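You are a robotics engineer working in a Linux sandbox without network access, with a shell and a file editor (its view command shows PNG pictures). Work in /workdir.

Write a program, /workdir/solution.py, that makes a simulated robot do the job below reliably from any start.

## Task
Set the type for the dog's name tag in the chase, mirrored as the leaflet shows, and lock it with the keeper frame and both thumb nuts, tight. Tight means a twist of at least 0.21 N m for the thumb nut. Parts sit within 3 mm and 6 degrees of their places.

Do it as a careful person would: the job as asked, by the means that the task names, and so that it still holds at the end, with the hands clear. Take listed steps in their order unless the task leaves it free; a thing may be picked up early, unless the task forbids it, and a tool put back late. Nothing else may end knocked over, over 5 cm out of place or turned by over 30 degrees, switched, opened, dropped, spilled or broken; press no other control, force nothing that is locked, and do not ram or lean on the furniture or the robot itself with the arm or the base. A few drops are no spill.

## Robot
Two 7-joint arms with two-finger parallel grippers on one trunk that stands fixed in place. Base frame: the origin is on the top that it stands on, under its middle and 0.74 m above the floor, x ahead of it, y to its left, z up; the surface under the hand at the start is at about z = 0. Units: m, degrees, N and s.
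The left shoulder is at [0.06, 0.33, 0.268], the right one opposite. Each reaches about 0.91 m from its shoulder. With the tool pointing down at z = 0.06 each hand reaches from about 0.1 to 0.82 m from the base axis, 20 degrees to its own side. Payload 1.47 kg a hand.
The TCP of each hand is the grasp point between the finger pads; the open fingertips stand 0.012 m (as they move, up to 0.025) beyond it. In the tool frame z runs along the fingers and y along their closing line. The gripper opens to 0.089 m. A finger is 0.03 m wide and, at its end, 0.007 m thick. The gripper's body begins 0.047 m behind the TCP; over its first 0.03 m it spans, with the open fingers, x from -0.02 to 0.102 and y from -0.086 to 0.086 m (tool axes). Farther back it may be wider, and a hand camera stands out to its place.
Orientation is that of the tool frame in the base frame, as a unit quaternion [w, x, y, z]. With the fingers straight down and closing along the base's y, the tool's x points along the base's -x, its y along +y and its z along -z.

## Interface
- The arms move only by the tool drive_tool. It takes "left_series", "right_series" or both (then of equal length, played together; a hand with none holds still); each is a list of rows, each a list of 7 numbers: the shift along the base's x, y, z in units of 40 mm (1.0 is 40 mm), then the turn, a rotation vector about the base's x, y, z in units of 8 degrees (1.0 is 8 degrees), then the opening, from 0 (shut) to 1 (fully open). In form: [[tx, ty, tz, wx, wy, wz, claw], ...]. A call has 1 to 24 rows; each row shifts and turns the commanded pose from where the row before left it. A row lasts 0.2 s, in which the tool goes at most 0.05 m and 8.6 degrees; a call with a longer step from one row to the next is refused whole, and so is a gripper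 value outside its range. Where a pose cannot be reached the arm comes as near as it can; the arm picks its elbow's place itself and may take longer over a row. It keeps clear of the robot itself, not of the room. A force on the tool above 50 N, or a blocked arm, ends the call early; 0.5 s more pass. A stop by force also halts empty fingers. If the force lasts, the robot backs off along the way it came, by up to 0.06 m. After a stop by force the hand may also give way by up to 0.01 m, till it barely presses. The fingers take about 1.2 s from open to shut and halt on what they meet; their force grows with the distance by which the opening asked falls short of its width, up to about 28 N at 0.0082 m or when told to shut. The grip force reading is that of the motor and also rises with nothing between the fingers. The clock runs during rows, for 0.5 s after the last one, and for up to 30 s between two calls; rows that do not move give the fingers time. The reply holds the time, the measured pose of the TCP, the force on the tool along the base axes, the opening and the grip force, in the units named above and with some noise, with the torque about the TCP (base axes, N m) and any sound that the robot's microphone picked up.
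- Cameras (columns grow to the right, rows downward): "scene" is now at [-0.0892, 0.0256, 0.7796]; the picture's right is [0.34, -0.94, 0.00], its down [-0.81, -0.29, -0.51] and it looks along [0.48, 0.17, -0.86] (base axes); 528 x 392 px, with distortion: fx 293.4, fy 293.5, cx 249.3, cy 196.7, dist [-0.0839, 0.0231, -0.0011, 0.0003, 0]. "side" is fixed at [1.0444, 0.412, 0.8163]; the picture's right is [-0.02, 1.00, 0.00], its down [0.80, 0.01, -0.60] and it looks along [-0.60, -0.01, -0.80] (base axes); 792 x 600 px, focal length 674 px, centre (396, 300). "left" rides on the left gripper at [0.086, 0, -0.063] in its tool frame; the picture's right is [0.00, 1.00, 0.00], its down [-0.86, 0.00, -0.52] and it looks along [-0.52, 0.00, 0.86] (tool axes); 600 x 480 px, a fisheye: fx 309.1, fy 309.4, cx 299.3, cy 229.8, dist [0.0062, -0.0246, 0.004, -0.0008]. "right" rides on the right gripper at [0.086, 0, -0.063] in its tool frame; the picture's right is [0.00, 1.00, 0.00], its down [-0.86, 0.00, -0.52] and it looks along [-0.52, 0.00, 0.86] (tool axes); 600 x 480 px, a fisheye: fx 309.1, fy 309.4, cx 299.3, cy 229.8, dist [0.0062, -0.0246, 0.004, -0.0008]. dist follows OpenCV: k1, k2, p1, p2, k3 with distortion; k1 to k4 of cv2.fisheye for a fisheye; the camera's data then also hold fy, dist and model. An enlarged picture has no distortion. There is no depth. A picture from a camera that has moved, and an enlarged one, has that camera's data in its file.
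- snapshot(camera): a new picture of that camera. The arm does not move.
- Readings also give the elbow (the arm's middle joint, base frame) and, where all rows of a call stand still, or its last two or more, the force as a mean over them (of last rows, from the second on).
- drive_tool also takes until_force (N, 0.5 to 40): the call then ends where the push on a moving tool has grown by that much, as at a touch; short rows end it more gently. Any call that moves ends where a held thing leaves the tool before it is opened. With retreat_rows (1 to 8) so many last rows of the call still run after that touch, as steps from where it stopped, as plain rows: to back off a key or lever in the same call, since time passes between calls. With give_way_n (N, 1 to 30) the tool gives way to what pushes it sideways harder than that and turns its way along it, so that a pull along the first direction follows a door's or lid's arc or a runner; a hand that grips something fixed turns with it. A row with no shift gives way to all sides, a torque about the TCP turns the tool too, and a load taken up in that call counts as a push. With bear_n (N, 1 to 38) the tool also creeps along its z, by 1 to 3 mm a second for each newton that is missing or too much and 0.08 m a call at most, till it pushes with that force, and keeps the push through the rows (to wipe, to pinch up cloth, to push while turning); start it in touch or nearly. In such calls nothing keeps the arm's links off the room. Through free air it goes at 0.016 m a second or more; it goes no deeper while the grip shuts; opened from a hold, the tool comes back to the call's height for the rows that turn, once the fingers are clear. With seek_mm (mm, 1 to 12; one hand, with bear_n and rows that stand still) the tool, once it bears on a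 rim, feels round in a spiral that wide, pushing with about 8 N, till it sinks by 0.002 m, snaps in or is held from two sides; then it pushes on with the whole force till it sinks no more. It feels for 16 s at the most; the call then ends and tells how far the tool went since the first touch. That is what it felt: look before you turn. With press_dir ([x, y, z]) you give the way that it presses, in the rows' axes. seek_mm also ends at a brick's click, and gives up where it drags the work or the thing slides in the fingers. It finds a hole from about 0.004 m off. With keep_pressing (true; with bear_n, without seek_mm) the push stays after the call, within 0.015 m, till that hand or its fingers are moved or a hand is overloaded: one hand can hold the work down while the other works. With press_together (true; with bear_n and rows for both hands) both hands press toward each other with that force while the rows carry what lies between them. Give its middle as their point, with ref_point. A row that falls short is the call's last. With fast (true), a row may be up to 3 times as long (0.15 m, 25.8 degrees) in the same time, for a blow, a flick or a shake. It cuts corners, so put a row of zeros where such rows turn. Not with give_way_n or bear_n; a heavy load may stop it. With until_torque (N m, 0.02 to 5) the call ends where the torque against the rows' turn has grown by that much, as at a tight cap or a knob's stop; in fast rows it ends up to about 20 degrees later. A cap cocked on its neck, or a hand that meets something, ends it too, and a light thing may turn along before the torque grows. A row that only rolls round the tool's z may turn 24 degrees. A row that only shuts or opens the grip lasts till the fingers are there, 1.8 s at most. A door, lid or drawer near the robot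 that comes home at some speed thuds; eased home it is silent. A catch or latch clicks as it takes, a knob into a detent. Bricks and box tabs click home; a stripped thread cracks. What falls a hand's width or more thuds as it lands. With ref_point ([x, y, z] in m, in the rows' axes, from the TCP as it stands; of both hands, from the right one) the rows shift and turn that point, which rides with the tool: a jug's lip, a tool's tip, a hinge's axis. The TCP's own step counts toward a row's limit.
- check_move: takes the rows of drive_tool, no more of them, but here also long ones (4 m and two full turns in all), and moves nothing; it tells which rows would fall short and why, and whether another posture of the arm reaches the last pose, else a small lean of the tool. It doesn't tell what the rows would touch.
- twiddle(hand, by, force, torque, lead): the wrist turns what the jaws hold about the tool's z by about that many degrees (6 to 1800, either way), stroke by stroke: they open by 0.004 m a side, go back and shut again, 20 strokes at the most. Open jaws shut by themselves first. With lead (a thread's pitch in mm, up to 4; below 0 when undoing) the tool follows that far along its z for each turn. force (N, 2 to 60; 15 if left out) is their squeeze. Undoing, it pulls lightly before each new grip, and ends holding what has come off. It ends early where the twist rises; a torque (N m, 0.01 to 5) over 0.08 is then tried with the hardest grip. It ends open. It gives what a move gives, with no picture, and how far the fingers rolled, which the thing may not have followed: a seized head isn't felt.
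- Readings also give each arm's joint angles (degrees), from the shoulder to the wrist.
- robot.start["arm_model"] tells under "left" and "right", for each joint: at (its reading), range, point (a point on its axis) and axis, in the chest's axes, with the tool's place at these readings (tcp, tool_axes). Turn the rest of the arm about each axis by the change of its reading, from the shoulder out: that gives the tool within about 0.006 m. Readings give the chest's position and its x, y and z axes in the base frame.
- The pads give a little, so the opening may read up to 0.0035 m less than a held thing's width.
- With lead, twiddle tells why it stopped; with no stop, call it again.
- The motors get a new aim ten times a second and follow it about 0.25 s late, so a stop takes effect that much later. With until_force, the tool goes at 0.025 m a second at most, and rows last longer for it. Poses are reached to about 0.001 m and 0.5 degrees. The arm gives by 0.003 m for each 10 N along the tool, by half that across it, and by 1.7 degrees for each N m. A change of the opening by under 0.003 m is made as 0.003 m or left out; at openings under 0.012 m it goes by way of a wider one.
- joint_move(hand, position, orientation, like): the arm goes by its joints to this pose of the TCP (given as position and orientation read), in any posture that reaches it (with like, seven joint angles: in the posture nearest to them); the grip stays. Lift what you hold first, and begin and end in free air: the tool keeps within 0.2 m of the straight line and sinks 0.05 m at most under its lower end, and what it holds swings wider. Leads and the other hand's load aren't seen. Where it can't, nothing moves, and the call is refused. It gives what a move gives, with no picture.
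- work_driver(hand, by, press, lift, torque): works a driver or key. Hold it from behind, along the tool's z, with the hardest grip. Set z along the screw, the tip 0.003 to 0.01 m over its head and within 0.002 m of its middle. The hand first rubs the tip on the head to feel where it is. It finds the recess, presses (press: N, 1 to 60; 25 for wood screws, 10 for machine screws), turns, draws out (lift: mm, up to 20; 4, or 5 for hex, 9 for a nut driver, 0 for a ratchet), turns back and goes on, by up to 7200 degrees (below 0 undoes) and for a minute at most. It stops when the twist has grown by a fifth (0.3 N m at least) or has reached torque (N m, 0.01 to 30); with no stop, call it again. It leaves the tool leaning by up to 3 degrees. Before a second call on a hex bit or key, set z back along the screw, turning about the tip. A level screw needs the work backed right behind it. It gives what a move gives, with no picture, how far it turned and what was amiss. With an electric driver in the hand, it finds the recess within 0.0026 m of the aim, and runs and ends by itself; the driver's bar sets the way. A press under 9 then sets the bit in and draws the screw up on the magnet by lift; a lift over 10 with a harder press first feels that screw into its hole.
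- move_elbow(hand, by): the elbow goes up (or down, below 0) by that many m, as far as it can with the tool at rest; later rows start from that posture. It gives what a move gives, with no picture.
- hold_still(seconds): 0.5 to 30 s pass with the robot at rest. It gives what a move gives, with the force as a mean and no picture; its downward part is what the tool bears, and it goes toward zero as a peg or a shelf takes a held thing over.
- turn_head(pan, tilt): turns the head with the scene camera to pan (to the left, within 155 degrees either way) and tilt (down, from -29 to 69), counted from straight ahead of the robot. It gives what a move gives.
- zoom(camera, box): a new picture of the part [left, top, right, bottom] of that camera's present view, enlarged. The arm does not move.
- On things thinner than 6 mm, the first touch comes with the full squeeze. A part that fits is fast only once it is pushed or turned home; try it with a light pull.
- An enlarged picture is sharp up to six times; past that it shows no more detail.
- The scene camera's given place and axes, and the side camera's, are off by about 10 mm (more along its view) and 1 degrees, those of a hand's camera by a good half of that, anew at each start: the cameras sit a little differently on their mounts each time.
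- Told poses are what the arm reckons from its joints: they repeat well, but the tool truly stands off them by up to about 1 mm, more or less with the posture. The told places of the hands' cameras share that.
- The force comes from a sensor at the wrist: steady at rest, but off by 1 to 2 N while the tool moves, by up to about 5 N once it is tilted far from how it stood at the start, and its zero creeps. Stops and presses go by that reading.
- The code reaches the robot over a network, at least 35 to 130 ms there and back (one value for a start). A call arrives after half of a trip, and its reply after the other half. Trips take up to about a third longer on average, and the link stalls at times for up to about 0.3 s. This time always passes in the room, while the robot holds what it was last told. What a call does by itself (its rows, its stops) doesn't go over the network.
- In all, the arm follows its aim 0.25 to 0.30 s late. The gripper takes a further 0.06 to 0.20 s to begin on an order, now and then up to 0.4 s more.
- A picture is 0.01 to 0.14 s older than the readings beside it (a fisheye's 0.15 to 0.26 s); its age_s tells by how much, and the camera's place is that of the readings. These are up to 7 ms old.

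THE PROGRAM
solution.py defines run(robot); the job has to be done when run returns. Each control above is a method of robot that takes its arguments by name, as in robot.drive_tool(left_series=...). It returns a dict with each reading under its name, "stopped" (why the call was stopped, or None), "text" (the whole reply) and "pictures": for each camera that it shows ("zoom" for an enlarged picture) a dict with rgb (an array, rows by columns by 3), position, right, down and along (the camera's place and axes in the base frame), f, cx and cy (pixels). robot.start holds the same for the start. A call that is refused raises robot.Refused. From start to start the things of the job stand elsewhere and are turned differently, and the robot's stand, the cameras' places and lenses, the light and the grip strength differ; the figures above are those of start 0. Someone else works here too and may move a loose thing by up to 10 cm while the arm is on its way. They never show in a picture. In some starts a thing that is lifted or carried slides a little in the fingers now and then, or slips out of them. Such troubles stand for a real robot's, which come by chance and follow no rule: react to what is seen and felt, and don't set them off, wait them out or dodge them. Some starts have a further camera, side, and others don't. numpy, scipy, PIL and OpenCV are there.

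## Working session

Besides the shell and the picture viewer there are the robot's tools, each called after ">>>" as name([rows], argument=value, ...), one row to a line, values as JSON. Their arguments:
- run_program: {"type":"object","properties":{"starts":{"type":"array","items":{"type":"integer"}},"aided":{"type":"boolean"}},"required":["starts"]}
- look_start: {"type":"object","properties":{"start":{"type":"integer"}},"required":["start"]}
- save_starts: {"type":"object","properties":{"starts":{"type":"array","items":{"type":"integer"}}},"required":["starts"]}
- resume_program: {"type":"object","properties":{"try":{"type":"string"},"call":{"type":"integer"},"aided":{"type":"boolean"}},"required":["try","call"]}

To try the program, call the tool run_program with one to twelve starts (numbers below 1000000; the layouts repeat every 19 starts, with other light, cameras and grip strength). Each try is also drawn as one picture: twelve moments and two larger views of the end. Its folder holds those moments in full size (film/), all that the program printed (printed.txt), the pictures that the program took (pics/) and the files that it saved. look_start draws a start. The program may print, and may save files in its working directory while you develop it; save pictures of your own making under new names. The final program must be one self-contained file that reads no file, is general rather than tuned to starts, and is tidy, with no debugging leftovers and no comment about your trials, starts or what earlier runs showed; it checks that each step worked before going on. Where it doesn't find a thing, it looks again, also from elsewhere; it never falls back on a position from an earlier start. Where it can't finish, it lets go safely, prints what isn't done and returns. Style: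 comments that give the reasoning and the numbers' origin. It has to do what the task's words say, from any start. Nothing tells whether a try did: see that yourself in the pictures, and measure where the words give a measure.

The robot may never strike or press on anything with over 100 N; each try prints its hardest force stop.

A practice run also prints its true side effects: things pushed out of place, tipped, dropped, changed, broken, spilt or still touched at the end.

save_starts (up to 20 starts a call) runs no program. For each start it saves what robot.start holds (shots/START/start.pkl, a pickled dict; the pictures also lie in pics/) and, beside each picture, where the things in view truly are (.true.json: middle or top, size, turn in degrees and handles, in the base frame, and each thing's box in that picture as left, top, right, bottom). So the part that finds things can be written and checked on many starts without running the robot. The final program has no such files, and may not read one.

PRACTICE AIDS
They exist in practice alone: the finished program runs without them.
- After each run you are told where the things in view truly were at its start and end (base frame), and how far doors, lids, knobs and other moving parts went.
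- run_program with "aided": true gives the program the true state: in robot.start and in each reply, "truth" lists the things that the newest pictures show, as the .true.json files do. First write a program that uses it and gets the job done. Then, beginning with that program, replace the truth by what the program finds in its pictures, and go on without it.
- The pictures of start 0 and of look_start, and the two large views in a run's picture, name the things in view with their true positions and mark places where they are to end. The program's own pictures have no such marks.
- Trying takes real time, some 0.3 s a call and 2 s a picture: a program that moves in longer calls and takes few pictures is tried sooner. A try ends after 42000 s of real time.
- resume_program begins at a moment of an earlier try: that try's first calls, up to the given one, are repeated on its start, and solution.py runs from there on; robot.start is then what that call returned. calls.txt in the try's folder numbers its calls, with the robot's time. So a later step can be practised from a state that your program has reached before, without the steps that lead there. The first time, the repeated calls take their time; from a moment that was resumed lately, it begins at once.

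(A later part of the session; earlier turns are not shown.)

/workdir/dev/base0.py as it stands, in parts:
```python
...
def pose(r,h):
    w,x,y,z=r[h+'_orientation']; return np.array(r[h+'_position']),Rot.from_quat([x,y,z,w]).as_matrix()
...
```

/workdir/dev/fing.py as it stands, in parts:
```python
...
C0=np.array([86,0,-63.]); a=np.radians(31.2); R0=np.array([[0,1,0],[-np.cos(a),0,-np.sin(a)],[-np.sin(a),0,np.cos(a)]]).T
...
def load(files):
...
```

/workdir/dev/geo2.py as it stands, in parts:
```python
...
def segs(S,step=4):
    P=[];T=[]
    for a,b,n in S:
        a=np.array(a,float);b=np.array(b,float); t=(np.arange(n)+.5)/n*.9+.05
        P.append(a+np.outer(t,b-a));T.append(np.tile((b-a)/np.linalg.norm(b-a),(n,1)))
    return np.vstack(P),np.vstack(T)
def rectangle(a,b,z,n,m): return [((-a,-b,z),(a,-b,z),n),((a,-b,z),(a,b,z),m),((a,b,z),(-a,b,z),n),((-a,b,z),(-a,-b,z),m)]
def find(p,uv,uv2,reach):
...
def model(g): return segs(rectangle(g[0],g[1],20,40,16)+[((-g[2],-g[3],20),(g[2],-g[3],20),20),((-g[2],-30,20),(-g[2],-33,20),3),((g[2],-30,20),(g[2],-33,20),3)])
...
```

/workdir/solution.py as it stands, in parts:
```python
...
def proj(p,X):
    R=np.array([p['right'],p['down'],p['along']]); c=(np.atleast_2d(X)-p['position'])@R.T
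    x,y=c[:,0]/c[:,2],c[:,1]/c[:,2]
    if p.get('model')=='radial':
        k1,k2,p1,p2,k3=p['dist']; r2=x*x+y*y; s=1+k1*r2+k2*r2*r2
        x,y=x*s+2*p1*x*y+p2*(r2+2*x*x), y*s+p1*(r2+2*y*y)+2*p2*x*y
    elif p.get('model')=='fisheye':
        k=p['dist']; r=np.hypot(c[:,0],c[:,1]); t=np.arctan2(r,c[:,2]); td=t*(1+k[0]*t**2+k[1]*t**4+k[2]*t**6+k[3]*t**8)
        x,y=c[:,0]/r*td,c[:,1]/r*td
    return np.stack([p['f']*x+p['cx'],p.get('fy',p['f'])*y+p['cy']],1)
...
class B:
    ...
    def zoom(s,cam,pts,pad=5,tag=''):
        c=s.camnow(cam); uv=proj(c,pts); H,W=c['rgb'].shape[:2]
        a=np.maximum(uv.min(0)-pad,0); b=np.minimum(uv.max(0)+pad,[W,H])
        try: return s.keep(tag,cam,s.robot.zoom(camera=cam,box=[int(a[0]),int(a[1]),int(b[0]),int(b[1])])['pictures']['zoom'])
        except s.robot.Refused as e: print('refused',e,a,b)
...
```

```bash
cd /workdir/dev
cat > t.py <<'E'
from fing import *
g,c=pickle.load(open('fing.pkl','rb')); c=c[1]
tm=np.array([87.62,0.15,-61.32]); Rm=Rot.from_rotvec(np.radians([-.01,.05,.09])).as_matrix()@R0
def corr(c):
    Rt=Rot.from_rotvec(np.radians(c[3:6])).as_matrix()@R0
    return np.r_[Rm.T@(C0+c[:3]-tm),Rot.from_matrix(Rm.T@Rt).as_rotvec(degrees=True)]
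cc=corr(c); print(cc)
x=np.load('x1.npy'); P,T=model(x[9:]); O=[find(p,pr(p,x,W(x[6:9],P)),pr(p,x,W(x[6:9],P+T)),2) for p in V]
P=model([113.5,35,50.15,28.1])[0]-[0,0,20]
def W6(q,P): return (Rot.from_rotvec(np.radians([q[4],q[5],0]))*Rot.from_euler('z',q[3],degrees=True)).apply(P)*1e-3+q[:3]*1e-3
for p,(o,n,ok),l in zip(V,O,L):
    s=least_squares(lambda q:(((pr(p,cc,W6(q,P))-o)*n).sum(1))[ok],[249,-203,20,-45,0,0],loss='soft_l1',f_scale=.5)
    s2=least_squares(lambda q:(((pr(p,cc,W6(np.r_[q,0,0],P))-o)*n).sum(1))[ok],[249,-203,20,-45],loss='soft_l1',f_scale=.5)
    _,R=pose(l['r'],'right'); print(round(np.degrees(np.arctan2(R[1,0],R[0,0]))),np.round(s.x,2),'tool',np.round(R.T@[*s.x[4:],0],2)[:2],round(np.median(np.abs(s.fun)),2),np.round(s2.x,2))
K=[l['pic'] for l in L if l['tag']=='keeper']
for p in K:
    q=np.array([527,-348,20,-37,0,0,25,68.5,11.7])
    M=lambda q:segs(rectangle(113.5,q[6],0,40,12)+rectangle(q[7],q[8],0,20,6))
    for reach in(5,3,2,2):
        P,T=M(q); o,n,ok=find(p,pr(p,cc,W6(q,P)),pr(p,cc,W6(q,P+T)),reach)
        s=least_squares(lambda q:(((pr(p,cc,W6(q,M(q)[0]))-o)*n).sum(1))[ok],q,loss='cauchy',f_scale=.5); q=s.x
    print(np.round(q,2),round(np.median(np.abs(s.fun)),2))
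E
python3 t.py
```

```text
[ 0.64642485  8.32034864 -2.88822431 -0.34813427 -0.38071255 -0.0846611 ]
-180 [ 249.52 -204.11   21.13  -44.83   -0.52    0.21] tool [0.52 0.21] 0.14 [ 249.59 -204.2    21.17  -44.77]
163 [ 249.15 -204.03   20.82  -44.89   -0.76    0.46] tool [0.86 0.21] 0.1 [ 249.18 -204.11   20.73  -44.84]
163 [ 249.15 -204.02   20.82  -44.9    -0.78    0.46] tool [0.88 0.2 ] 0.11 [ 249.19 -204.11   20.79  -44.85]
-135 [ 249.39 -202.73   20.73  -45.01   -0.08   -0.13] tool [ 0.15 -0.03] 0.23 [ 249.45 -202.82   20.76  -44.96]
-90 [ 248.65 -202.27   20.7   -44.91   -0.29    0.49] tool [-0.49  0.3 ] 0.19 [ 248.59 -202.19   20.64  -44.93]
-45 [ 247.89 -202.5    20.01  -44.88   -0.16    0.59] tool [-0.53 -0.31] 0.16 [ 247.75 -202.43   20.14  -44.89]
0 [ 247.95 -203.54   20.9   -44.87   -0.07    0.28] tool [-0.08 -0.28] 0.1 [ 247.83 -203.45   20.96  -44.84]
45 [ 248.66 -204.61   21.38  -44.91   -0.05    0.07] tool [ 0.01 -0.08] 0.13 [ 248.65 -204.6    21.4   -44.91]
45 [ 249.65 -205.08   21.36  -45.02   -0.29    0.34] tool [ 0.04 -0.44] 0.12 [ 249.6  -205.09   21.39  -45.02]
45 [ 246.68 -202.27   21.16  -44.93   -0.59    0.28] tool [-0.22 -0.61] 0.06 [ 247.69 -202.48   22.01  -45.06]
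-30 [ 249.03 -203.16   21.14  -44.89    0.17    0.13] tool [ 0.09 -0.2 ] 0.11 [ 248.79 -202.92   21.11  -44.88]
-135 [ 249.79 -202.88   21.69  -44.92   -0.03   -0.32] tool [ 0.25 -0.21] 0.15 [ 249.93 -203.03   21.69  -44.84]
[ 527.79 -346.74   18.66  -36.87    0.13   -0.09   24.88   68.6    11.86] 0.17
[ 527.33 -346.99   18.87  -36.83    0.13   -0.03   24.97   68.64   11.79] 0.05
[ 527.95 -347.82   19.16  -36.9     0.12   -0.3    24.8    68.45   11.79] 0.15
```

```bash
cd /workdir; mkdir -p src
cat > src/a_core.py <<'E'
"""Set the name tag's type in the chase and lock it with the keeper and both nuts.

Lengths are in mm and angles in degrees; metres appear only in the robot's calls.
A pose is a 4 x 4 matrix in the base frame.
"""
import cv2
import numpy as np
from scipy.ndimage import gaussian_filter1d
from scipy.optimize import least_squares
from scipy.spatial.transform import Rotation


class Trouble(Exception):
    """A step did not work; the caller may look again and retry."""


# ---------------------------------------------------------------- poses

def shift(x=0.0, y=0.0, z=0.0):
    pose = np.eye(4)
    pose[:3, 3] = x, y, z
    return pose


def turn(x=0.0, y=0.0, z=0.0):
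    """The pose that turns by this rotation vector."""
    pose = np.eye(4)
    pose[:3, :3] = cv2.Rodrigues(np.radians([float(x), float(y), float(z)]))[0]
    return pose


def level(x, y, z=0.0, yaw=0.0):
    return shift(x, y, z) @ turn(z=yaw)


def inverse(pose):
    return np.linalg.inv(pose)


def apply(pose, points):
    return np.asarray(points, float) @ pose[:3, :3].T + pose[:3, 3]


def yaw_of(pose):
    return np.degrees(np.arctan2(pose[1, 0], pose[0, 0]))


def wrap(angle):
    return (angle + 180.0) % 360.0 - 180.0


def step_between(a, b):
    """Shift and rotation vector, both in base axes, that lead from pose a to pose b."""
    spin = Rotation.from_matrix(b[:3, :3] @ a[:3, :3].T).as_rotvec(degrees=True)
    return b[:3, 3] - a[:3, 3], spin


def apart(a, b):
    """Distance of two poses along the table."""
    return np.hypot(*(a[:2, 3] - b[:2, 3]))


def grid(xs, ys, zs):
    return np.array([(x, y, z) for x in xs for y in ys for z in zs], float)


DOWN = turn(x=180)  # the tool pointing down, its camera on the +x side


# ---------------------------------------------------------------- pictures

class View:
    """A picture together with its camera's pose (x right, y down, z along)."""

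    def __init__(self, picture, correction=np.eye(4)):
        self.rgb = np.asarray(picture['rgb'], np.float32)
        self.focal = np.array([picture['f'], picture.get('fy', picture['f'])])
        self.centre = np.array([picture['cx'], picture['cy']]) - 0.5
        self.lens, self.dist = picture.get('model'), picture.get('dist')
        told = shift(*np.asarray(picture['position']) * 1000)
        axes = np.array([picture[k] for k in ('right', 'down', 'along')]).T
        told[:3, :3] = Rotation.from_matrix(axes).as_matrix()
        self.pose = told @ correction

    def project(self, points):
        local = (np.asarray(points, float) - self.pose[:3, 3]) @ self.pose[:3, :3]
        xy = local[..., :2] / np.maximum(local[..., 2:], 1.0)
        r2 = (xy ** 2).sum(-1, keepdims=True) + 1e-12
        if self.lens == 'fisheye':
            t = np.arctan(np.sqrt(r2))
            xy = xy / np.sqrt(r2) * t * np.polyval([*self.dist[::-1], 1], t * t)
        elif self.dist is not None:
            k1, k2, p1, p2, k3 = self.dist
            skew = 2 * (p2 * xy[..., :1] + p1 * xy[..., 1:])
            xy = xy * (np.polyval([k3, k2, k1, 1], r2) + skew) + r2 * [p2, p1]
        return xy * self.focal + self.centre

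    def shows(self, pixels, margin=2):
        size = np.array(self.rgb.shape[1::-1])
        return ((pixels >= margin) & (pixels <= size - 1 - margin)).all(-1)

    def sample(self, pixels, image=None):
        """Values at an (n, m, 2) array of pixel positions; 0 outside the picture."""
        image = self.rgb if image is None else image
        return cv2.remap(image, pixels.astype(np.float32), None, cv2.INTER_LINEAR)

    def scale(self, point):
        """Pixels per mm at a point."""
        return self.focal[0] / max((point - self.pose[:3, 3]) @ self.pose[:3, 2], 1.0)

    def flat(self, plane, half, per_mm, image=None):
        """The square of +-half about a pose, seen squarely: columns run along its x,
        rows along its y, and the pose's origin is the middle pixel."""
        image = self.rgb if image is None else image
        ticks = np.arange(-round(half * per_mm), round(half * per_mm) + 1) / per_mm
        x, y = np.meshgrid(ticks, ticks)
        shrink = self.scale(plane[:3, 3]) / per_mm
        if shrink > 1.5:
            image = cv2.GaussianBlur(image, (0, 0), min(0.35 * shrink, 8))
        return self.sample(self.project(apply(plane, np.dstack([x, y, 0 * x]))), image)

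    def box_round(self, points, pad):
        """The zoom box that holds these points, or None if they are out of view."""
        pixels, size = self.project(points), np.array(self.rgb.shape[1::-1])
        low = np.clip(pixels.min(0) - pad, 0, size)
        high = np.clip(pixels.max(0) + pad, 0, size)
        return [int(v) for v in (*low, *high)] if (high - low).min() >= 12 else None


def lines(*segments):
    """Edge model from (start, end, count): rows of a point and the edge's direction."""
    rows = []
    for start, end, count in segments:
        start, along = np.array(start, float), np.subtract(end, start)
        for t in np.linspace(0.06, 0.94, count):
            rows.append([*(start + t * along), *(along / np.linalg.norm(along))])
    return np.array(rows)


def rectangle(half_x, half_y, z, along, across):
    corners = [(-half_x, -half_y, z), (half_x, -half_y, z), (half_x, half_y, z), (-half_x, half_y, z)]
    return lines(*[(corners[i], corners[(i + 1) % 4], across if i % 2 else along) for i in range(4)])


def circle(radius, z, count, x=0.0):
    a = np.arange(count) * 2 * np.pi / count
    return np.c_[x + radius * np.cos(a), radius * np.sin(a), z + 0 * a, -np.sin(a), np.cos(a), 0 * a]


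def find_edges(view, pose, model, reach):
    """For each model point, the sharpest colour step within reach (mm) across its edge.
    Gives the pixels found, the edges' normals in the picture and which were found."""
    points = apply(pose, model[:, :3])
    pixels = view.project(points)
    along = view.project(apply(pose, model[:, :3] + 0.2 * model[:, 3:])) - pixels
    along /= np.linalg.norm(along, axis=1, keepdims=True) + 1e-9
    normal = along[:, ::-1] * [-1, 1]
    span = np.clip(reach * view.scale(points.mean(0)), 2.0, 60.0)
    offsets = np.arange(-span - 2, span + 2.01, 0.25)
    across = pixels[:, None] + normal[:, None] * offsets[:, None]
    profile = np.mean([view.sample(across + k * along[:, None]) for k in range(-2, 3)], 0)
    slope = 4 * np.linalg.norm(gaussian_filter1d(profile, 4, axis=1, order=1), axis=2)
    rows, peak = np.arange(len(model)), 8 + slope[:, 8:-8].argmax(1)
    before, top, after = (slope[rows, peak + k] for k in (-1, 0, 1))
    fine = np.clip(0.5 * (before - after) / np.minimum(before - 2 * top + after, -1e-6), -1, 1)
    # 2 grey levels a pixel stands clear of the cameras' grain.
    found = (top > 2) & (top >= before) & (top >= after)
    found &= view.shows(across[:, 0]) & view.shows(across[:, -1])
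    return pixels + normal * (offsets[peak] + 0.25 * fine)[:, None], normal, found


def fit_edges(sightings, pose, spread, reaches):
    """Fit a pose to the edges in one or more (view, model) pairs.

    spread holds how far the pose may be off along and about its own axes; 0 keeps
    that axis fixed. Gives the pose and the share of model points that lie on an edge.
    """
    spread = np.array(spread, float)
    free = spread > 0

    def posed(x):
        d = np.zeros(6)
        d[free] = x * spread[free]
        return pose @ shift(*d[:3]) @ turn(*d[3:])

    def misses(x):
        moved = posed(x)
        return np.concatenate([
            ((view.project(apply(moved, model[:, :3])) - pixels) * normal).sum(1)[found] / unit
            for (view, model), (pixels, normal, found), unit in zip(sightings, edges, units)])

    # An edge is good to about 0.6 pixels, or to 0.1 mm where it is rounded.
    units = [max(0.6, 0.1 * view.scale(apply(pose, model[:, :3].mean(0)))) for view, model in sightings]
    x = np.zeros(free.sum())
    for i, reach in enumerate(reaches):
        edges = [find_edges(view, posed(x), model, reach) for view, model in sightings]
        x = least_squares(lambda v: np.r_[misses(v), v], x, loss='cauchy' if i else 'soft_l1').x
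    return posed(x), (np.abs(misses(x)) < 2.5).sum() / sum(len(model) for _, model in sightings)

E
cat > src/b_arm.py <<'E'

# ---------------------------------------------------------------- arms and hands

FULL_OPENING = 88.8
CAMERA_MOUNT = np.array([[0, -0.8554, -0.5180, 86], [1, 0, 0, 0],
                         [0, -0.5180, 0.8554, -63], [0, 0, 0, 1]])  # as given, in the tool frame


def tip_reach(opening):
    """How far the fingertips stand beyond the TCP. They swing on 55 mm links, which
    gives the stated 12 mm when open and 25 mm at most."""
    return np.sqrt(55 ** 2 - (opening / 2 - 8.9) ** 2) - 30.0


def finger_edges(opening, side):
    """Outline of one finger in the tool frame, as measured in its camera's pictures:
    the pad's end and far edge, the plate's outer edge and its near corner.
    Also gives each point's way out of the finger."""
    model = lines(((-10, 0, -0.5), (10, 0, -0.5), 14), ((-14.8, 0, -34), (-14.8, 0, -6), 20),
                  ((15.58, 6.93, -11), (15.58, 6.93, -5), 8), ((15.37, 2.8, -1.35), (15.37, 5.6, -1.35), 8))
    model[:, 1:3] += opening / 2 - 0.08, 0.18 + 0.982 * tip_reach(opening)
    outward = np.array([[0, -1, 0]] * 34 + [[0, 1, 0]] * 8 + [[0.7, 0, 0.7]] * 8)
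    return model * [1, side, 1, 1, side, 1], outward * [1, side, 1]


class Kinematics:
    """The arm's model from robot.start. Postures keep joint 3 at zero, so the elbow stays
    above the line from shoulder to wrist and each pose has just one posture."""

    def __init__(self, start, side):
        model = start['arm_model'][side]
        chest = shift(*np.array(start['chest position']) * 1000)
        chest[:3, :3] = np.array(start['chest axes']).T
        self.at, self.range = np.array(model['at']), np.array(model['range'])
        self.points = apply(chest, np.array(model['point']) * 1000)
        self.axes = np.array(model['axis']) @ chest[:3, :3].T
        self.axes /= np.linalg.norm(self.axes, axis=1, keepdims=True)
        tool = shift(*np.array(model['tcp']) * 1000)
        tool[:3, :3] = np.array(model['tool_axes']).T
        self.tool = chest @ tool
        self.shoulder = self.points[0]

    def forward(self, joints):
        """The tool's pose, and a point on each joint's axis and that axis."""
        rot, offset = np.eye(3), np.zeros(3)
        points, axes = np.empty((7, 3)), np.empty((7, 3))
        for i, angle in enumerate(np.radians(joints - self.at)):
            points[i], axes[i] = rot @ self.points[i] + offset, rot @ self.axes[i]
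            rot = rot @ cv2.Rodrigues(self.axes[i] * angle)[0]
            offset = points[i] - rot @ self.points[i]
        moved = shift(*offset)
        moved[:3, :3] = rot
        return moved @ self.tool, points, axes

    def solve(self, pose):
        """The posture for a pose, or None if it lacks room to the joints' ends, to the
        stretched elbow (joint 4 near 23) or to the straight wrist (joint 6 near 0)."""
        wrist = apply(pose, [0, 0, -247]) - self.shoulder
        if np.linalg.norm(wrist) > 730:
            return None
        heading = np.degrees(np.arctan2(wrist[1], wrist[0])) * np.sign(self.axes[0, 2])
        joints, used = np.array([heading, 0, 0, 110, 0, 70, 0]), [0, 1, 3, 4, 5]
        for _ in range(30):
            tool, points, axes = self.forward(joints)
            miss = np.r_[pose[:3, 3] - tool[:3, 3], 200 * (pose[:3, 2] - tool[:3, 2])]
            if np.linalg.norm(miss) < 0.5:
                break
            jacobian = np.c_[np.cross(axes, tool[:3, 3] - points), 200 * np.cross(axes, tool[:3, 2])][used]
            step = np.degrees(np.linalg.solve(jacobian @ jacobian.T + 20 * np.eye(5), jacobian @ miss))
            joints[used] += step * min(1, 25 / np.abs(step).max())
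        else:
            return None
        joints[6] = step_between(tool, pose)[1] @ axes[6]
        inside = (joints > self.range[:, 0] + 4).all() and (joints < self.range[:, 1] - 4).all()
        return joints if inside and joints[3] > 36 and joints[5] > 10 else None


class Hand:
    """One arm with its gripper and its camera."""

    def __init__(self, robot, side):
        self.robot, self.side = robot, side
        self.kinematics = Kinematics(robot.start, side)
        self.opening_asked = FULL_OPENING
        self.read(robot.start)
        self.aim = self.pose
        self.lens = View(robot.snapshot(camera=side)['pictures'][side])
        self.told_mount = inverse(self.pose) @ self.lens.pose
        self.mount = CAMERA_MOUNT

    def read(self, reply):
        w, x, y, z = reply[self.side + '_orientation']
        self.pose = shift(*np.array(reply[self.side + '_position']) * 1000)
        self.pose[:3, :3] = Rotation.from_quat([x, y, z, w]).as_matrix()
        self.joints = np.array(reply[self.side + '_joint angles'], float)
        self.opening = reply[self.side + '_grip_width'] * 1000
        self.force = np.array(reply.get(self.side + '_mean force', reply[self.side + '_ft_force']))
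        self.torque = np.array(reply[self.side + '_torque'])
        self.stopped = reply['stopped']
        return reply

    def rows(self, start, end, speed=150.0, spin=35.0):
        """Rows of 0.2 s for a straight move at these speeds (mm and degrees a second)."""
        move, rot = step_between(start, end)
        count = int(max(np.linalg.norm(move) / speed, np.linalg.norm(rot) / spin) / 0.2) + 1
        row = [*(move / count / 40), *(rot / count / 8), self.opening_asked / FULL_OPENING]
        return [[float(v) for v in row]] * count

    def drive(self, rows, **options):
        for i in range(0, len(rows), 24):
            self.read(self.robot.drive_tool(**{self.side + '_series': rows[i:i + 24]}, **options))
            if self.stopped:
                break

    def rest(self, count=2):
        self.drive(self.rows(self.aim, self.aim) * count)

    def grip(self, opening):
        self.opening_asked = min(opening, FULL_OPENING)
        self.rest(3)

    def move(self, *poses, speed=150.0, **options):
        """Straight lines through these poses. True unless the robot stopped on the way.

        Rows count from the commanded pose, which the arm settles on to 0.3 mm. A larger
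        gap means that a stop has changed the command, so it is taken from the reading."""
        gap, twist = step_between(self.aim, self.pose)
        if self.stopped or np.linalg.norm(gap) > 0.7 or np.linalg.norm(twist) > 0.4:
            self.aim = self.pose
        rows = []
        for pose in poses:
            rows += self.rows(self.aim, pose, speed)
            self.aim = pose
        self.drive(rows + self.rows(self.aim, self.aim) * 3, **options)
        return not self.stopped

    def can_move(self, *poses):
        """Whether the robot, by its own model of itself, can go through these poses."""
        rows = [self.rows(a, b, 1e5, 1e5)[0] for a, b in zip((self.pose, *poses), poses)]
        return 'fall short' not in self.robot.check_move(**{self.side + '_series': rows})['text']

    def swing(self, joints, pose=None):
        """Go to a posture by the joints."""
        pose = self.kinematics.forward(joints)[0] if pose is None else pose
        x, y, z, w = Rotation.from_matrix(pose[:3, :3]).as_quat().tolist()
        self.read(self.robot.joint_move(hand=self.side, position=(pose[:3, 3] / 1000).tolist(),
                                        orientation=[w, x, y, z], like=joints.tolist()))
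        self.aim = pose

    def look(self, points=None, pad=4):
        """An enlarged picture of these points, or the whole fisheye picture."""
        correction = inverse(self.told_mount) @ self.mount
        if points is None:
            return View(self.robot.snapshot(camera=self.side)['pictures'][self.side], correction)
        self.lens.pose = self.pose @ self.mount
        box = self.lens.box_round(points, pad)
        if box is None:
            raise Trouble('the hand camera cannot see the place')
        return View(self.robot.zoom(camera=self.side, box=box)['pictures']['zoom'], correction)

    def calibrate(self):
        """Find where the camera really sits (up to 12 mm off) from the fingers' outlines at
        two openings. Whatever it sees is then known relative to the fingers themselves."""
        self.mount, sightings, matches = CAMERA_MOUNT, [], []
        for opening, groups in ((FULL_OPENING, [(-1,), (1,)]), (30, [(-1, 1)])):
            self.grip(opening)
            for sides in groups:
                fingers = [finger_edges(self.opening, side) for side in sides]
                view = self.look(apply(self.pose, np.vstack([m[:, :3] for m, _ in fingers])), pad=32)
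                view.pose = CAMERA_MOUNT
                for model, outward in fingers:
                    sightings.append((view, model))
                    matches.append(self.match_outline(view, model[:, :3], outward))

        def misses(d):
            return np.concatenate([(view.project(model[:, :3] + d) - pixels).ravel()
                                   for (view, model), pixels in zip(sightings, matches)])

        rough = shift(*least_squares(misses, np.zeros(3), loss='soft_l1', f_scale=5).x)
        fingers, share = fit_edges(sightings, rough, [10, 10, 10, 1, 1, 1], [3, 1.5, 0.6, 0.3])
        self.mount = inverse(fingers) @ CAMERA_MOUNT
        return share

    @staticmethod
    def match_outline(view, points, outward):
        """Slide a finger's outline over the picture to where it has black inside only."""
        value = view.rgb.max(2)
        dark = cv2.GaussianBlur((value < np.percentile(value, 12) + 25).astype(np.float32), (0, 0), 3)
        slides = grid(range(-180, 181, 3), range(-180, 181, 3), [0])[:, None, :2]
        inner, outer = (view.sample(view.project(points + k * outward) + slides, dark) for k in (-1, 1))
        seen = view.shows(view.project(points + outward) + slides)
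        return view.project(points) + slides[((inner - outer) * seen).sum(1).argmax()]

E
cat > dev/build.sh <<'E'
#!/bin/bash
cd /workdir; cat src/*.py "$@" > solution.py; python3 -m py_compile solution.py && cat src/*.py > dev/sol.py
E
chmod +x dev/build.sh
cat > dev/r1.py <<'E'
import pickle
def run(robot):
    np.set_printoptions(suppress=True,precision=2,linewidth=160)
    H={s:Hand(robot,s) for s in('left','right')}; log=[]
    def go(h,T):
        q=h.kinematics.solve(T)
        if q is None: print('noik'); return False
        try: h.swing(q,T)
        except robot.Refused as e: print('REF',e); return False
        e1=step_between(T,h.pose)[0]; h.rest(1); print('go',np.abs(q-h.joints).max().round(1),e1,step_between(T,h.pose)[0],h.stopped); return True
    for s,h in H.items():
        sg=1 if s=='left' else -1
        h.move(shift(z=400-h.pose[2,3])@h.pose)
        go(h,level(60,330*sg,0,-20*sg)@level(270,0,600,wrap(yaw_of(h.pose)))@DOWN) or print(h.joints)
        go(h,level(60,330*sg,0,-20*sg)@level(270,0,600,0)@DOWN); print(h.joints)
        print(h.calibrate(),step_between(CAMERA_MOUNT,h.mount))
    for c in('scene','side'): log.append((c,View(robot.snapshot(camera=c)['pictures'][c]),None))
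    sd=log[-1][1]; log.append(('mast',View(robot.zoom(camera='side',box=sd.box_round(grid([-80,80],[-80,80],[0,350]),5))['pictures']['zoom']),None))
    h=H['right']; go(h,level(400,-200,350,20)@DOWN)
    for t in robot.start['truth']:
        if 'block' in t['name'] or ('nut' in t['name'] and t['centre'][0]<.6):
            x,y,_=np.array(t['centre'])*1000; T=level(x,y,0,t['yaw'])
            if go(h,level(x,y,0,20)@level(-75,0,95)@DOWN): log.append((t['name'],h.look(apply(T,grid([-16,16],[-16,16],[0,36]))),T))
    C=level(517,-66,22,0)
    for p,yaw,pts in[((C@shift(-20,0,70)),0,grid([-115,-50],[-20,20],[-10,25])),((C@shift(-85,-10,70)),-90,grid([-115,-50],[-20,20],[-10,25])),((C@shift(0,40,110)),-90,grid([-120,120],[-40,40],[-20,25]))]:
        if go(h,p@turn(z=yaw)@DOWN):
            log.append(('chase',h.look(apply(C,pts)),C)); log.append(('chaseall',h.look(apply(C,grid([-120,120],[-40,40],[-20,25]))),C))
    if go(h,level(250,-60,130,15)@DOWN@turn(y=-25)): log.append(('mast',h.look(grid([-60,60],[-80,80],[0,200])),None))
    pickle.dump([(n,v.__dict__,T) for n,v,T in log],open('log.pkl','wb'))
E
dev/build.sh dev/r1.py
```

```text
(no output)
```

>>> run_program(starts=[4], aided=true)

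```text
start 4: the program ran to its end; ended at 58 s after 62 calls; force stops 0; side effects: none; picture: runs/007_start4/film.png
truly, at the start (base frame, m): paw block middle [0.255, -0.001, 0.018], turned 0.0 degrees; letter m block middle [0.208, -0.162, 0.018], turned 60.0 degrees; letter a block middle [0.322, 0.06, 0.018], turned -34.0 degrees; letter p block middle [0.373, 0.035, 0.018], turned -141.0 degrees; letter l block middle [0.429, 0.017, 0.018], turned -108.0 degrees; letter e block middle [0.416, -0.159, 0.018], turned -50.0 degrees; bone block middle [0.325, 0.003, 0.018], turned 98.0 degrees; keeper frame middle [0.814, -0.008, 0.016], turned -34.0 degrees; thumb nut middle [0.727, -0.191, 0.007], turned -145.0 degrees; thumb nut middle [0.49, 0.039, 0.007], turned -136.0 degrees; leaflet middle [0.623, 0.222, 0.133], turned -1.0 degrees; letter t block middle [0.213, 0.027, 0.018], turned 2.0 degrees; leather name tag middle [0.16, 0.192, 0.002], turned 6.0 degrees
truly, at the end (base frame, m): paw block middle [0.255, -0.001, 0.018], turned 0.0 degrees; letter m block middle [0.208, -0.162, 0.018], turned 60.0 degrees; letter a block middle [0.322, 0.06, 0.018], turned -34.0 degrees; letter p block middle [0.373, 0.035, 0.018], turned -141.0 degrees; letter l block middle [0.429, 0.017, 0.018], turned -108.0 degrees; letter e block middle [0.416, -0.159, 0.018], turned -50.0 degrees; bone block middle [0.325, 0.003, 0.018], turned 98.0 degrees; keeper frame middle [0.814, -0.008, 0.016], turned -34.0 degrees; thumb nut middle [0.727, -0.191, 0.007], turned -145.0 degrees; thumb nut middle [0.49, 0.039, 0.007], turned -136.0 degrees; letter t block middle [0.213, 0.027, 0.018], turned 2.0 degrees; leather name tag middle [0.16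, 0.192, 0.002], turned 6.0 degrees
noik
[  30.1  -18.5    2.7  107.2    0.9   91.2 -147.3]
go 2.7 [ 0.08  0.25 -0.7 ] [ 0.28  0.15 -0.8 ] None
[ 17.3 -13.5   1.6  63.1   0.7 130.2  -0.9]
0.295 (array([11.8 , 18.25, -2.12]), array([4.27, 3.76, 7.94]))
noik
[ -66.3   37.8  101.2   81.1  -38.6  103.9 -152.9]
go 1.5 [-0.42 -0.65  0.2 ] [-0.02 -0.15  0.  ] None
[ 18.5 -13.2   1.1  62.6   0.2 130.6  -0.3]
1.0 (array([-7.2 ,  2.  ,  4.52]), array([ 0.28, -0.17,  0.13]))
go 0.1 [ 0.4  0.  -0.2] [0.4 0.2 0.2] None
go 0.2 [-0.32 -0.05  0.1 ] [-0.22 -0.15 -0.4 ] None
noik
go 2.3 [ 0.28  0.15 -0.7 ] [-0.72  0.05 -0.4 ] None
go 5.6 [0.18 0.15 0.2 ] [-0.12  0.25  0.  ] None
go 0.3 [0.48 0.35 0.3 ] [-0.02  0.25  0.  ] None
go 0.6 [ 0.08  0.75 -0.4 ] [ 0.18 -0.05 -0.5 ] None
go 1.0 [-1.02 -0.05 -0.4 ] [0.28 0.15 0.2 ] None
go 0.7 [-0.82 -0.25  0.  ] [-0.12 -0.45  0.1 ] None
go 3.2 [ 0.88 -0.25  0.4 ] [ 0.58 -0.15  0.4 ] None
go 0.4 [-0.6  0.7 -0.4] [ 0.3 -0.5 -0.3] None
go 4.4 [-0.1 -0.7  0.1] [ 0.  -0.6  0.1] None
go 0.2 [ 0.3  0.1 -0.2] [ 0.   0.2 -0.1] None
go 4.5 [-0.4 -0.5  0.1] [ 0.1 -0.3  0.1] None
```

```bash
cd /workdir/dev; cat > util.py <<'E'
import pickle,glob,json,sys
from sol import *
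np.set_printoptions(suppress=True,precision=2,linewidth=160)
def mk(d):
    v=View.__new__(View); v.__dict__.update(d); v.rgb=v.rgb.astype(np.float32); return v
def save(im,n='v'): cv2.imwrite(f'/workdir/dev/{n}.png',np.clip(im,0,255).astype(np.uint8)[...,::-1])
def tile(ims,cols):
    H=max(i.shape[0] for i in ims);W=max(i.shape[1] for i in ims)
    ims=[np.pad(i,((0,H-i.shape[0]),(0,W-i.shape[1]),(0,0))) for i in ims]
    while len(ims)%cols: ims.append(ims[0]*0)
    return np.vstack([np.hstack(ims[k:k+cols]) for k in range(0,len(ims),cols)])
E
cat > t.py <<'E'
from util import *
L=[(n,mk(v),T) for n,v,T in pickle.load(open('../runs/007_start4/log.pkl','rb'))]
ims=[]
for n,v,T in L:
    if 'block' in n or 'nut' in n:
        im=v.flat(T@shift(z=36 if 'block' in n else 14),16,12)[::-1].copy()
        for k in range(-15,16,5):
            for j in range(-15,16,5): cv2.circle(im,(192+12*k,192+12*j),1,(255,0,0),-1)
        ims.append(im)
save(tile(ims,4))
P=sorted(glob.glob('../runs/007_start4/pics/*zoom.png'))
a=[cv2.resize(cv2.imread(p)[...,::-1],(264,264)) for p in P[:3]]
d={n+str(i):v.rgb for i,(n,v,T) in enumerate(L)}
save(tile([np.vstack([np.hstack(a),cv2.resize(L[0][1].rgb,(792,588))[:336]]),L[1][1].rgb,L[2][1].rgb,L[-1][1].rgb],2),'v2')
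E
python3 t.py
```

```text
(no output)
```

View /workdir/dev/v.png

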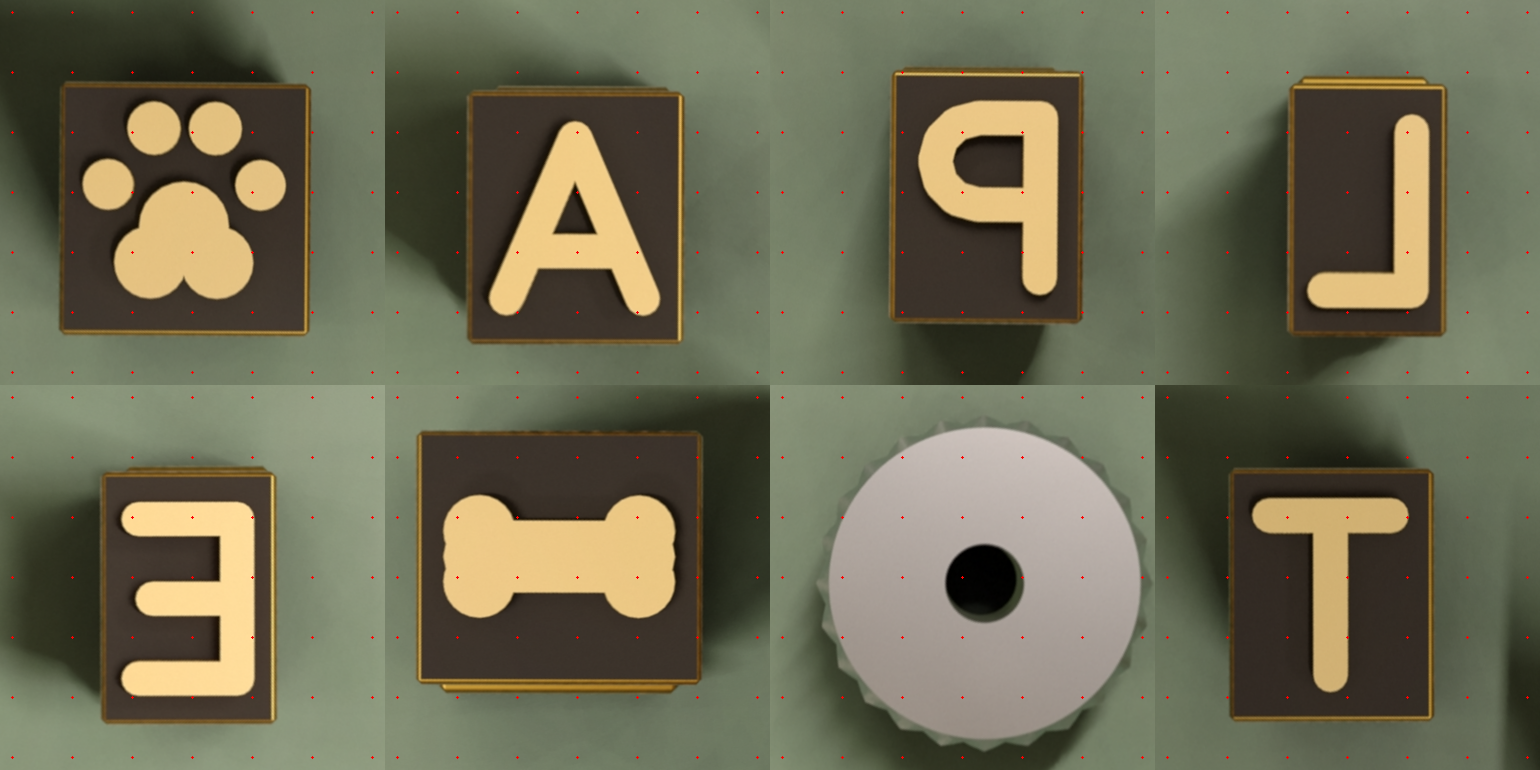

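View /workdir/dev/v2.png

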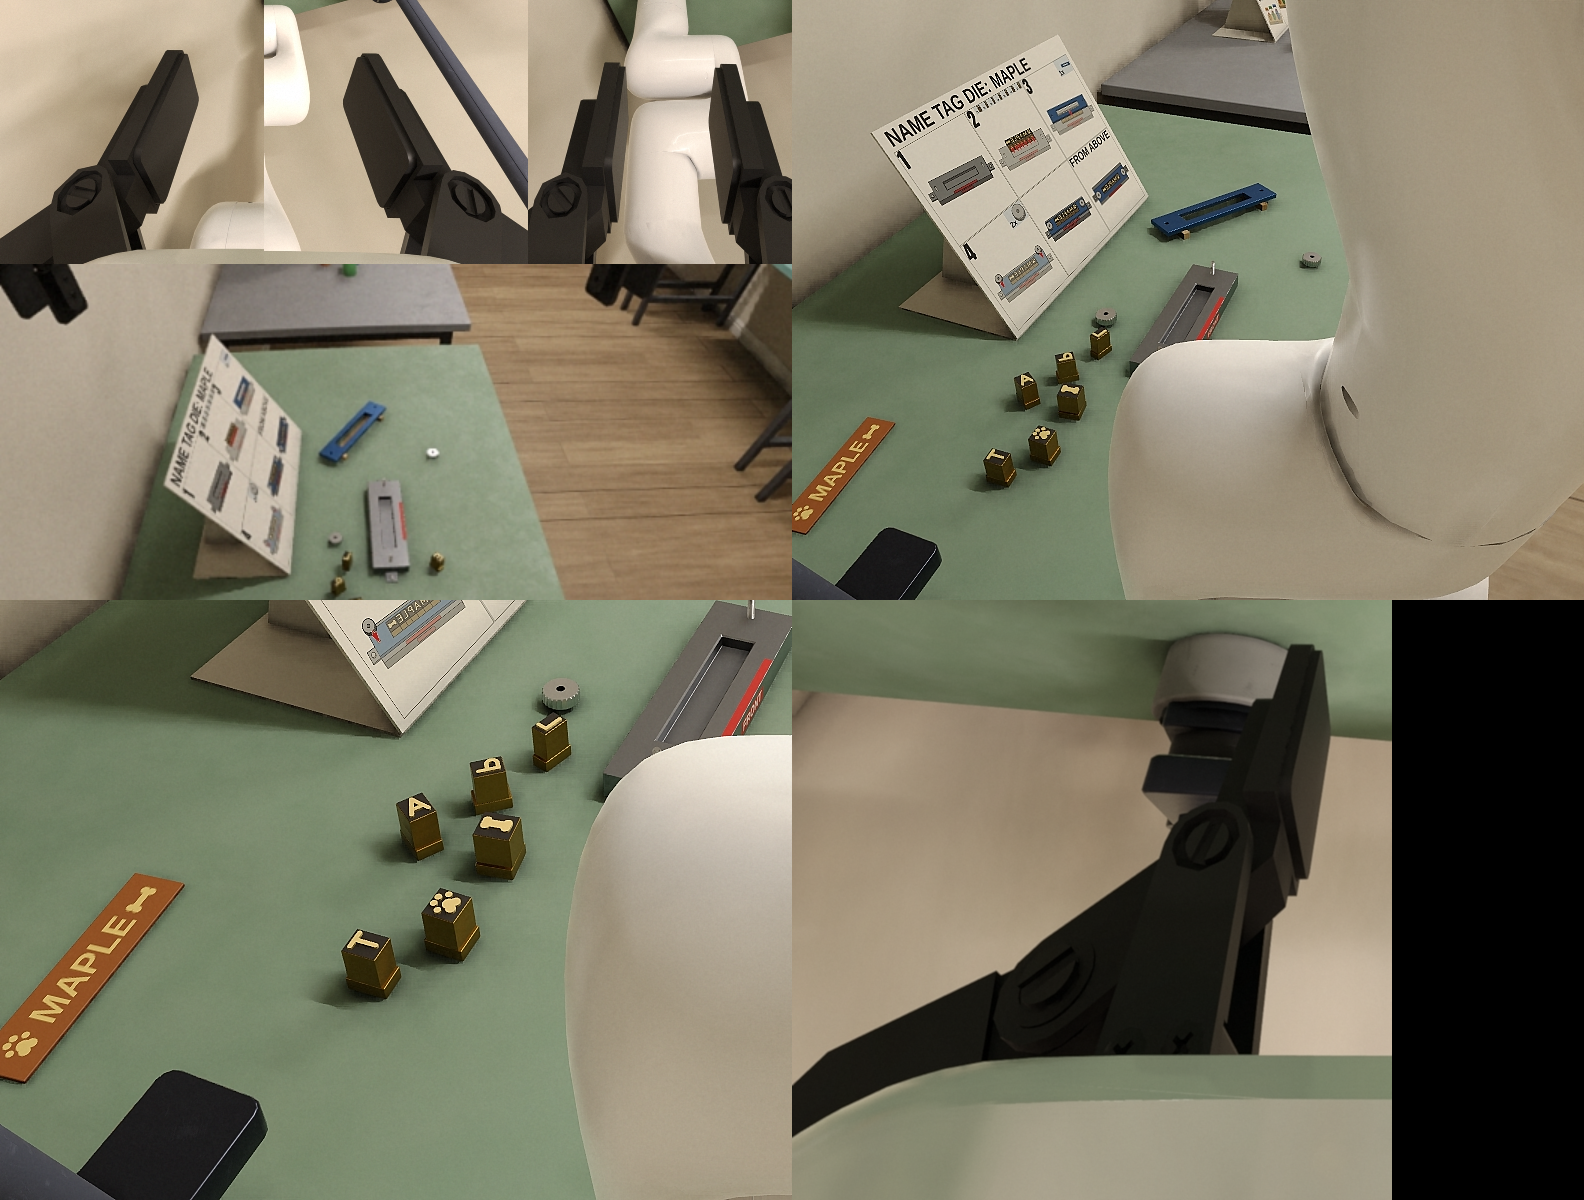

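```bash
cd /workdir; python3 - <<'E'
s=open('src/b_arm.py').read()
s=s.replace("""        dark = cv2.GaussianBlur((value < np.percentile(value, 12) + 25).astype(np.float32), (0, 0), 3)
""","""        black, light = np.percentile(value, [15, 70])
        dark = cv2.GaussianBlur(np.clip(1.5 - 2 * (value - black) / np.float32(light - black + 1), 0, 1), (0, 0), 3)
""").replace("value = view.rgb.max(2)\n","value = view.rgb.max(2).astype(float)\n").replace("np.float32(light - black + 1)","(light - black + 1)")
open('src/b_arm.py','w').write(s)
E
cat > dev/r1.py <<'E'
import pickle
def run(robot):
    np.set_printoptions(suppress=True,precision=2,linewidth=160)
    H={s:Hand(robot,s) for s in('left','right')}; log=[]
    def go(h,T):
        q=h.kinematics.solve(T)
        if q is None: print('noik'); return False
        try: h.swing(q,T)
        except robot.Refused as e: print('REF',e); return False
        h.rest(1); return True
    for s,h in H.items():
        sg=1 if s=='left' else -1
        h.move(shift(z=400-h.pose[2,3])@h.pose)
        go(h,level(60,330*sg,0,-20*sg)@level(270,0,600,0)@DOWN)
        print(h.calibrate(),step_between(CAMERA_MOUNT,h.mount))
    h=H['right']; go(h,level(400,-200,350,20)@DOWN); h.grip(88)
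    tr={t['name']:level(*np.array(t['centre'][:2])*1000,0,t['yaw']) for t in robot.start['truth']}
    T=tr['letter m block']; x,y=T[:2,3]
    if go(h,level(x,y,0,-100)@level(-80,0,95)@DOWN): log.append(('letter m block',h.look(apply(T,grid([-16,16],[-16,16],[0,36]))),T))
    T=tr['letter e block']
    for dx,dy,z in[(-80,0,95),(-80,0,60),(-80,0,140),(0,0,60),(-30,0,60),(-60,70,60),(-60,-70,60)]:
        P=T@level(dx,dy,z)@DOWN
        go(h,P) if z==95 else h.move(P)
        log.append(('E',h.look(apply(T,grid([-16,16],[-16,16],[0,36]))),T))
    h.grip(22)
    def touch(P,n):
        h.move(shift(z=40)@P,P); h.move(shift(z=-15)@P,speed=6,until_force=3); print(n,h.stopped,h.pose[2,3]-tip_reach(h.opening),h.force); h.rest(); print(h.pose[2,3]-tip_reach(h.opening),h.force); h.move(shift(z=60)@P)
    h.move(shift(z=30)@h.pose)
    touch(T@level(50,-30,33)@DOWN,'table')
    h.grip(4); touch(T@level(0,0,36+33)@DOWN,'block'); h.grip(22)
    C=level(517,-66,22,0); h.grip(88)
    for p,yaw,pts in[((C@shift(-20,0,70)),0,grid([-115,-50],[-20,20],[-10,25])),((C@shift(-85,-10,70)),-90,grid([-115,-50],[-20,20],[-10,25])),((C@shift(-60,0,130)),0,grid([50,115],[-20,20],[-10,25]))]:
        if go(h,p@turn(z=yaw)@DOWN):
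            log.append(('chase',h.look(apply(C,pts)),C)); log.append(('chaseall',h.look(apply(C,grid([-120,120],[-40,40],[-20,25]))),C))
    h.grip(50); touch(C@level(0,0,31)@DOWN,'chase'); h.grip(88)
    for P in(level(230,0,200,0)@DOWN@turn(y=-45),level(260,-60,300,0)@DOWN,level(150,-150,150,-60)@DOWN@turn(y=-45)):
        if go(h,P): log.append(('mast',h.look(),None))
    go(h,level(60,-330,0,20)@level(270,0,600,0)@DOWN)
    h=H['left']; h.grip(88); go(h,level(200,130,300,-50)@DOWN)
    for P in(level(150,110,250,40)@DOWN@turn(y=-45),level(0,130,200,70)@DOWN@turn(y=-30),level(0,130,100,70)@DOWN@turn(y=-10)):
        if go(h,P): log.append(('mast',h.look(),None))
    pickle.dump([(n,v.__dict__,T) for n,v,T in log],open('log.pkl','wb'))
E
dev/build.sh dev/r1.py
```

```text
(no output)
```

>>> run_program(starts=[4], aided=true)

```text
start 4: the program ran to its end; ended at 102 s after 84 calls; force stops 0; side effects: none; picture: runs/008_start4/film.png
truly, at the start (base frame, m): paw block middle [0.255, -0.001, 0.018], turned 0.0 degrees; letter m block middle [0.208, -0.162, 0.018], turned 60.0 degrees; letter a block middle [0.322, 0.06, 0.018], turned -34.0 degrees; letter p block middle [0.373, 0.035, 0.018], turned -141.0 degrees; letter l block middle [0.429, 0.017, 0.018], turned -108.0 degrees; letter e block middle [0.416, -0.159, 0.018], turned -50.0 degrees; bone block middle [0.325, 0.003, 0.018], turned 98.0 degrees; keeper frame middle [0.814, -0.008, 0.016], turned -34.0 degrees; thumb nut middle [0.727, -0.191, 0.007], turned -145.0 degrees; thumb nut middle [0.49, 0.039, 0.007], turned -136.0 degrees; leaflet middle [0.623, 0.222, 0.133], turned -1.0 degrees; letter t block middle [0.213, 0.027, 0.018], turned 2.0 degrees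; leather name tag middle [0.16, 0.192, 0.002], turned 6.0 degrees
truly, at the end (base frame, m): paw block middle [0.255, -0.001, 0.018], turned 0.0 degrees; letter m block middle [0.208, -0.162, 0.018], turned 60.0 degrees; letter a block middle [0.322, 0.06, 0.018], turned -34.0 degrees; letter p block middle [0.373, 0.035, 0.018], turned -141.0 degrees; letter l block middle [0.429, 0.017, 0.018], turned -108.0 degrees; letter e block middle [0.417, -0.158, 0.018], turned -50.0 degrees; bone block middle [0.325, 0.003, 0.018], turned 98.0 degrees; keeper frame middle [0.814, -0.008, 0.016], turned -34.0 degrees; thumb nut middle [0.727, -0.191, 0.007], turned -145.0 degrees; thumb nut middle [0.49, 0.039, 0.007], turned -136.0 degrees
1.0 (array([ 9.52, -3.54, -2.07]), array([ 0.26,  0.08, -0.73]))
1.0 (array([-7.2 ,  1.99,  4.51]), array([ 0.28, -0.16,  0.13]))
table stopped in row 9 (right hand): the force on the tool changed by as much as was asked; the commanded pose now lies on the row's line, as far along as the tool got -0.4497725200022984 [ 0.3 -0.2  0.8]
-0.4497725200022984 [ 0.13 -0.15  0.57]
block stopped in row 10 (right hand): the force on the tool changed by as much as was asked; the commanded pose now lies on the row's line, as far along as the tool got 35.22066905697171 [ 0.2 -0.3  0. ]
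35.18660715016905 [ 0.26 -0.39  0.21]
chase stopped in row 9 (right hand): the force on the tool changed by as much as was asked; the commanded pose now lies on the row's line, as far along as the tool got 21.548409330771406 [ 0.  -0.1  0.7]
21.548409330771406 [ 0.25 -0.23  0.5 ]
noik
noik
noik
```

```bash
cd /workdir/dev; cat > t.py <<'E'
from util import *
L=[(n,mk(v),T) for n,v,T in pickle.load(open(sorted(glob.glob('../runs/*_start4/log.pkl'))[-1],'rb'))]
M=np.vstack([rectangle(113.5,35,0,40,14),lines(((-50,-28.1,0),(50,-28.1,0),20),((-50.1,-29,0),(-50.1,-34,0),3),((50.1,-29,0),(50.1,-34,0),3))])
ims=[]
for n,v,T in L:
    if n=='chaseall':
        C,s=fit_edges([(v,M)],T,[10,10,3,0,0,3],[10,4,1.5,.7]); print(C[:3,3],yaw_of(C),s)
    if 'block' in n:
        im=v.flat(T@shift(z=36),16,12)[::-1].copy(); ims.append(im)
E=[v.rgb for n,v,T in L if n=='E']; ims+=[E[3],E[5]]+[v.rgb for n,v,T in L if n=='chase'][:2]+[v.rgb for n,v,T in L if n=='mast']
save(tile([cv2.resize(i,None,fx=.64,fy=.64,interpolation=cv2.INTER_AREA) if i.shape[1]>400 else i for i in ims],4))
E
python3 t.py
```

```text
[516.05 -68.84  19.01] 0.07376009458936417 0.835820895522388
[519.17 -68.14  19.9 ] 0.10310629864238417 0.9701492537313433
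[517.59 -69.2   18.48] -0.02457558891730693 0.7014925373134329
```

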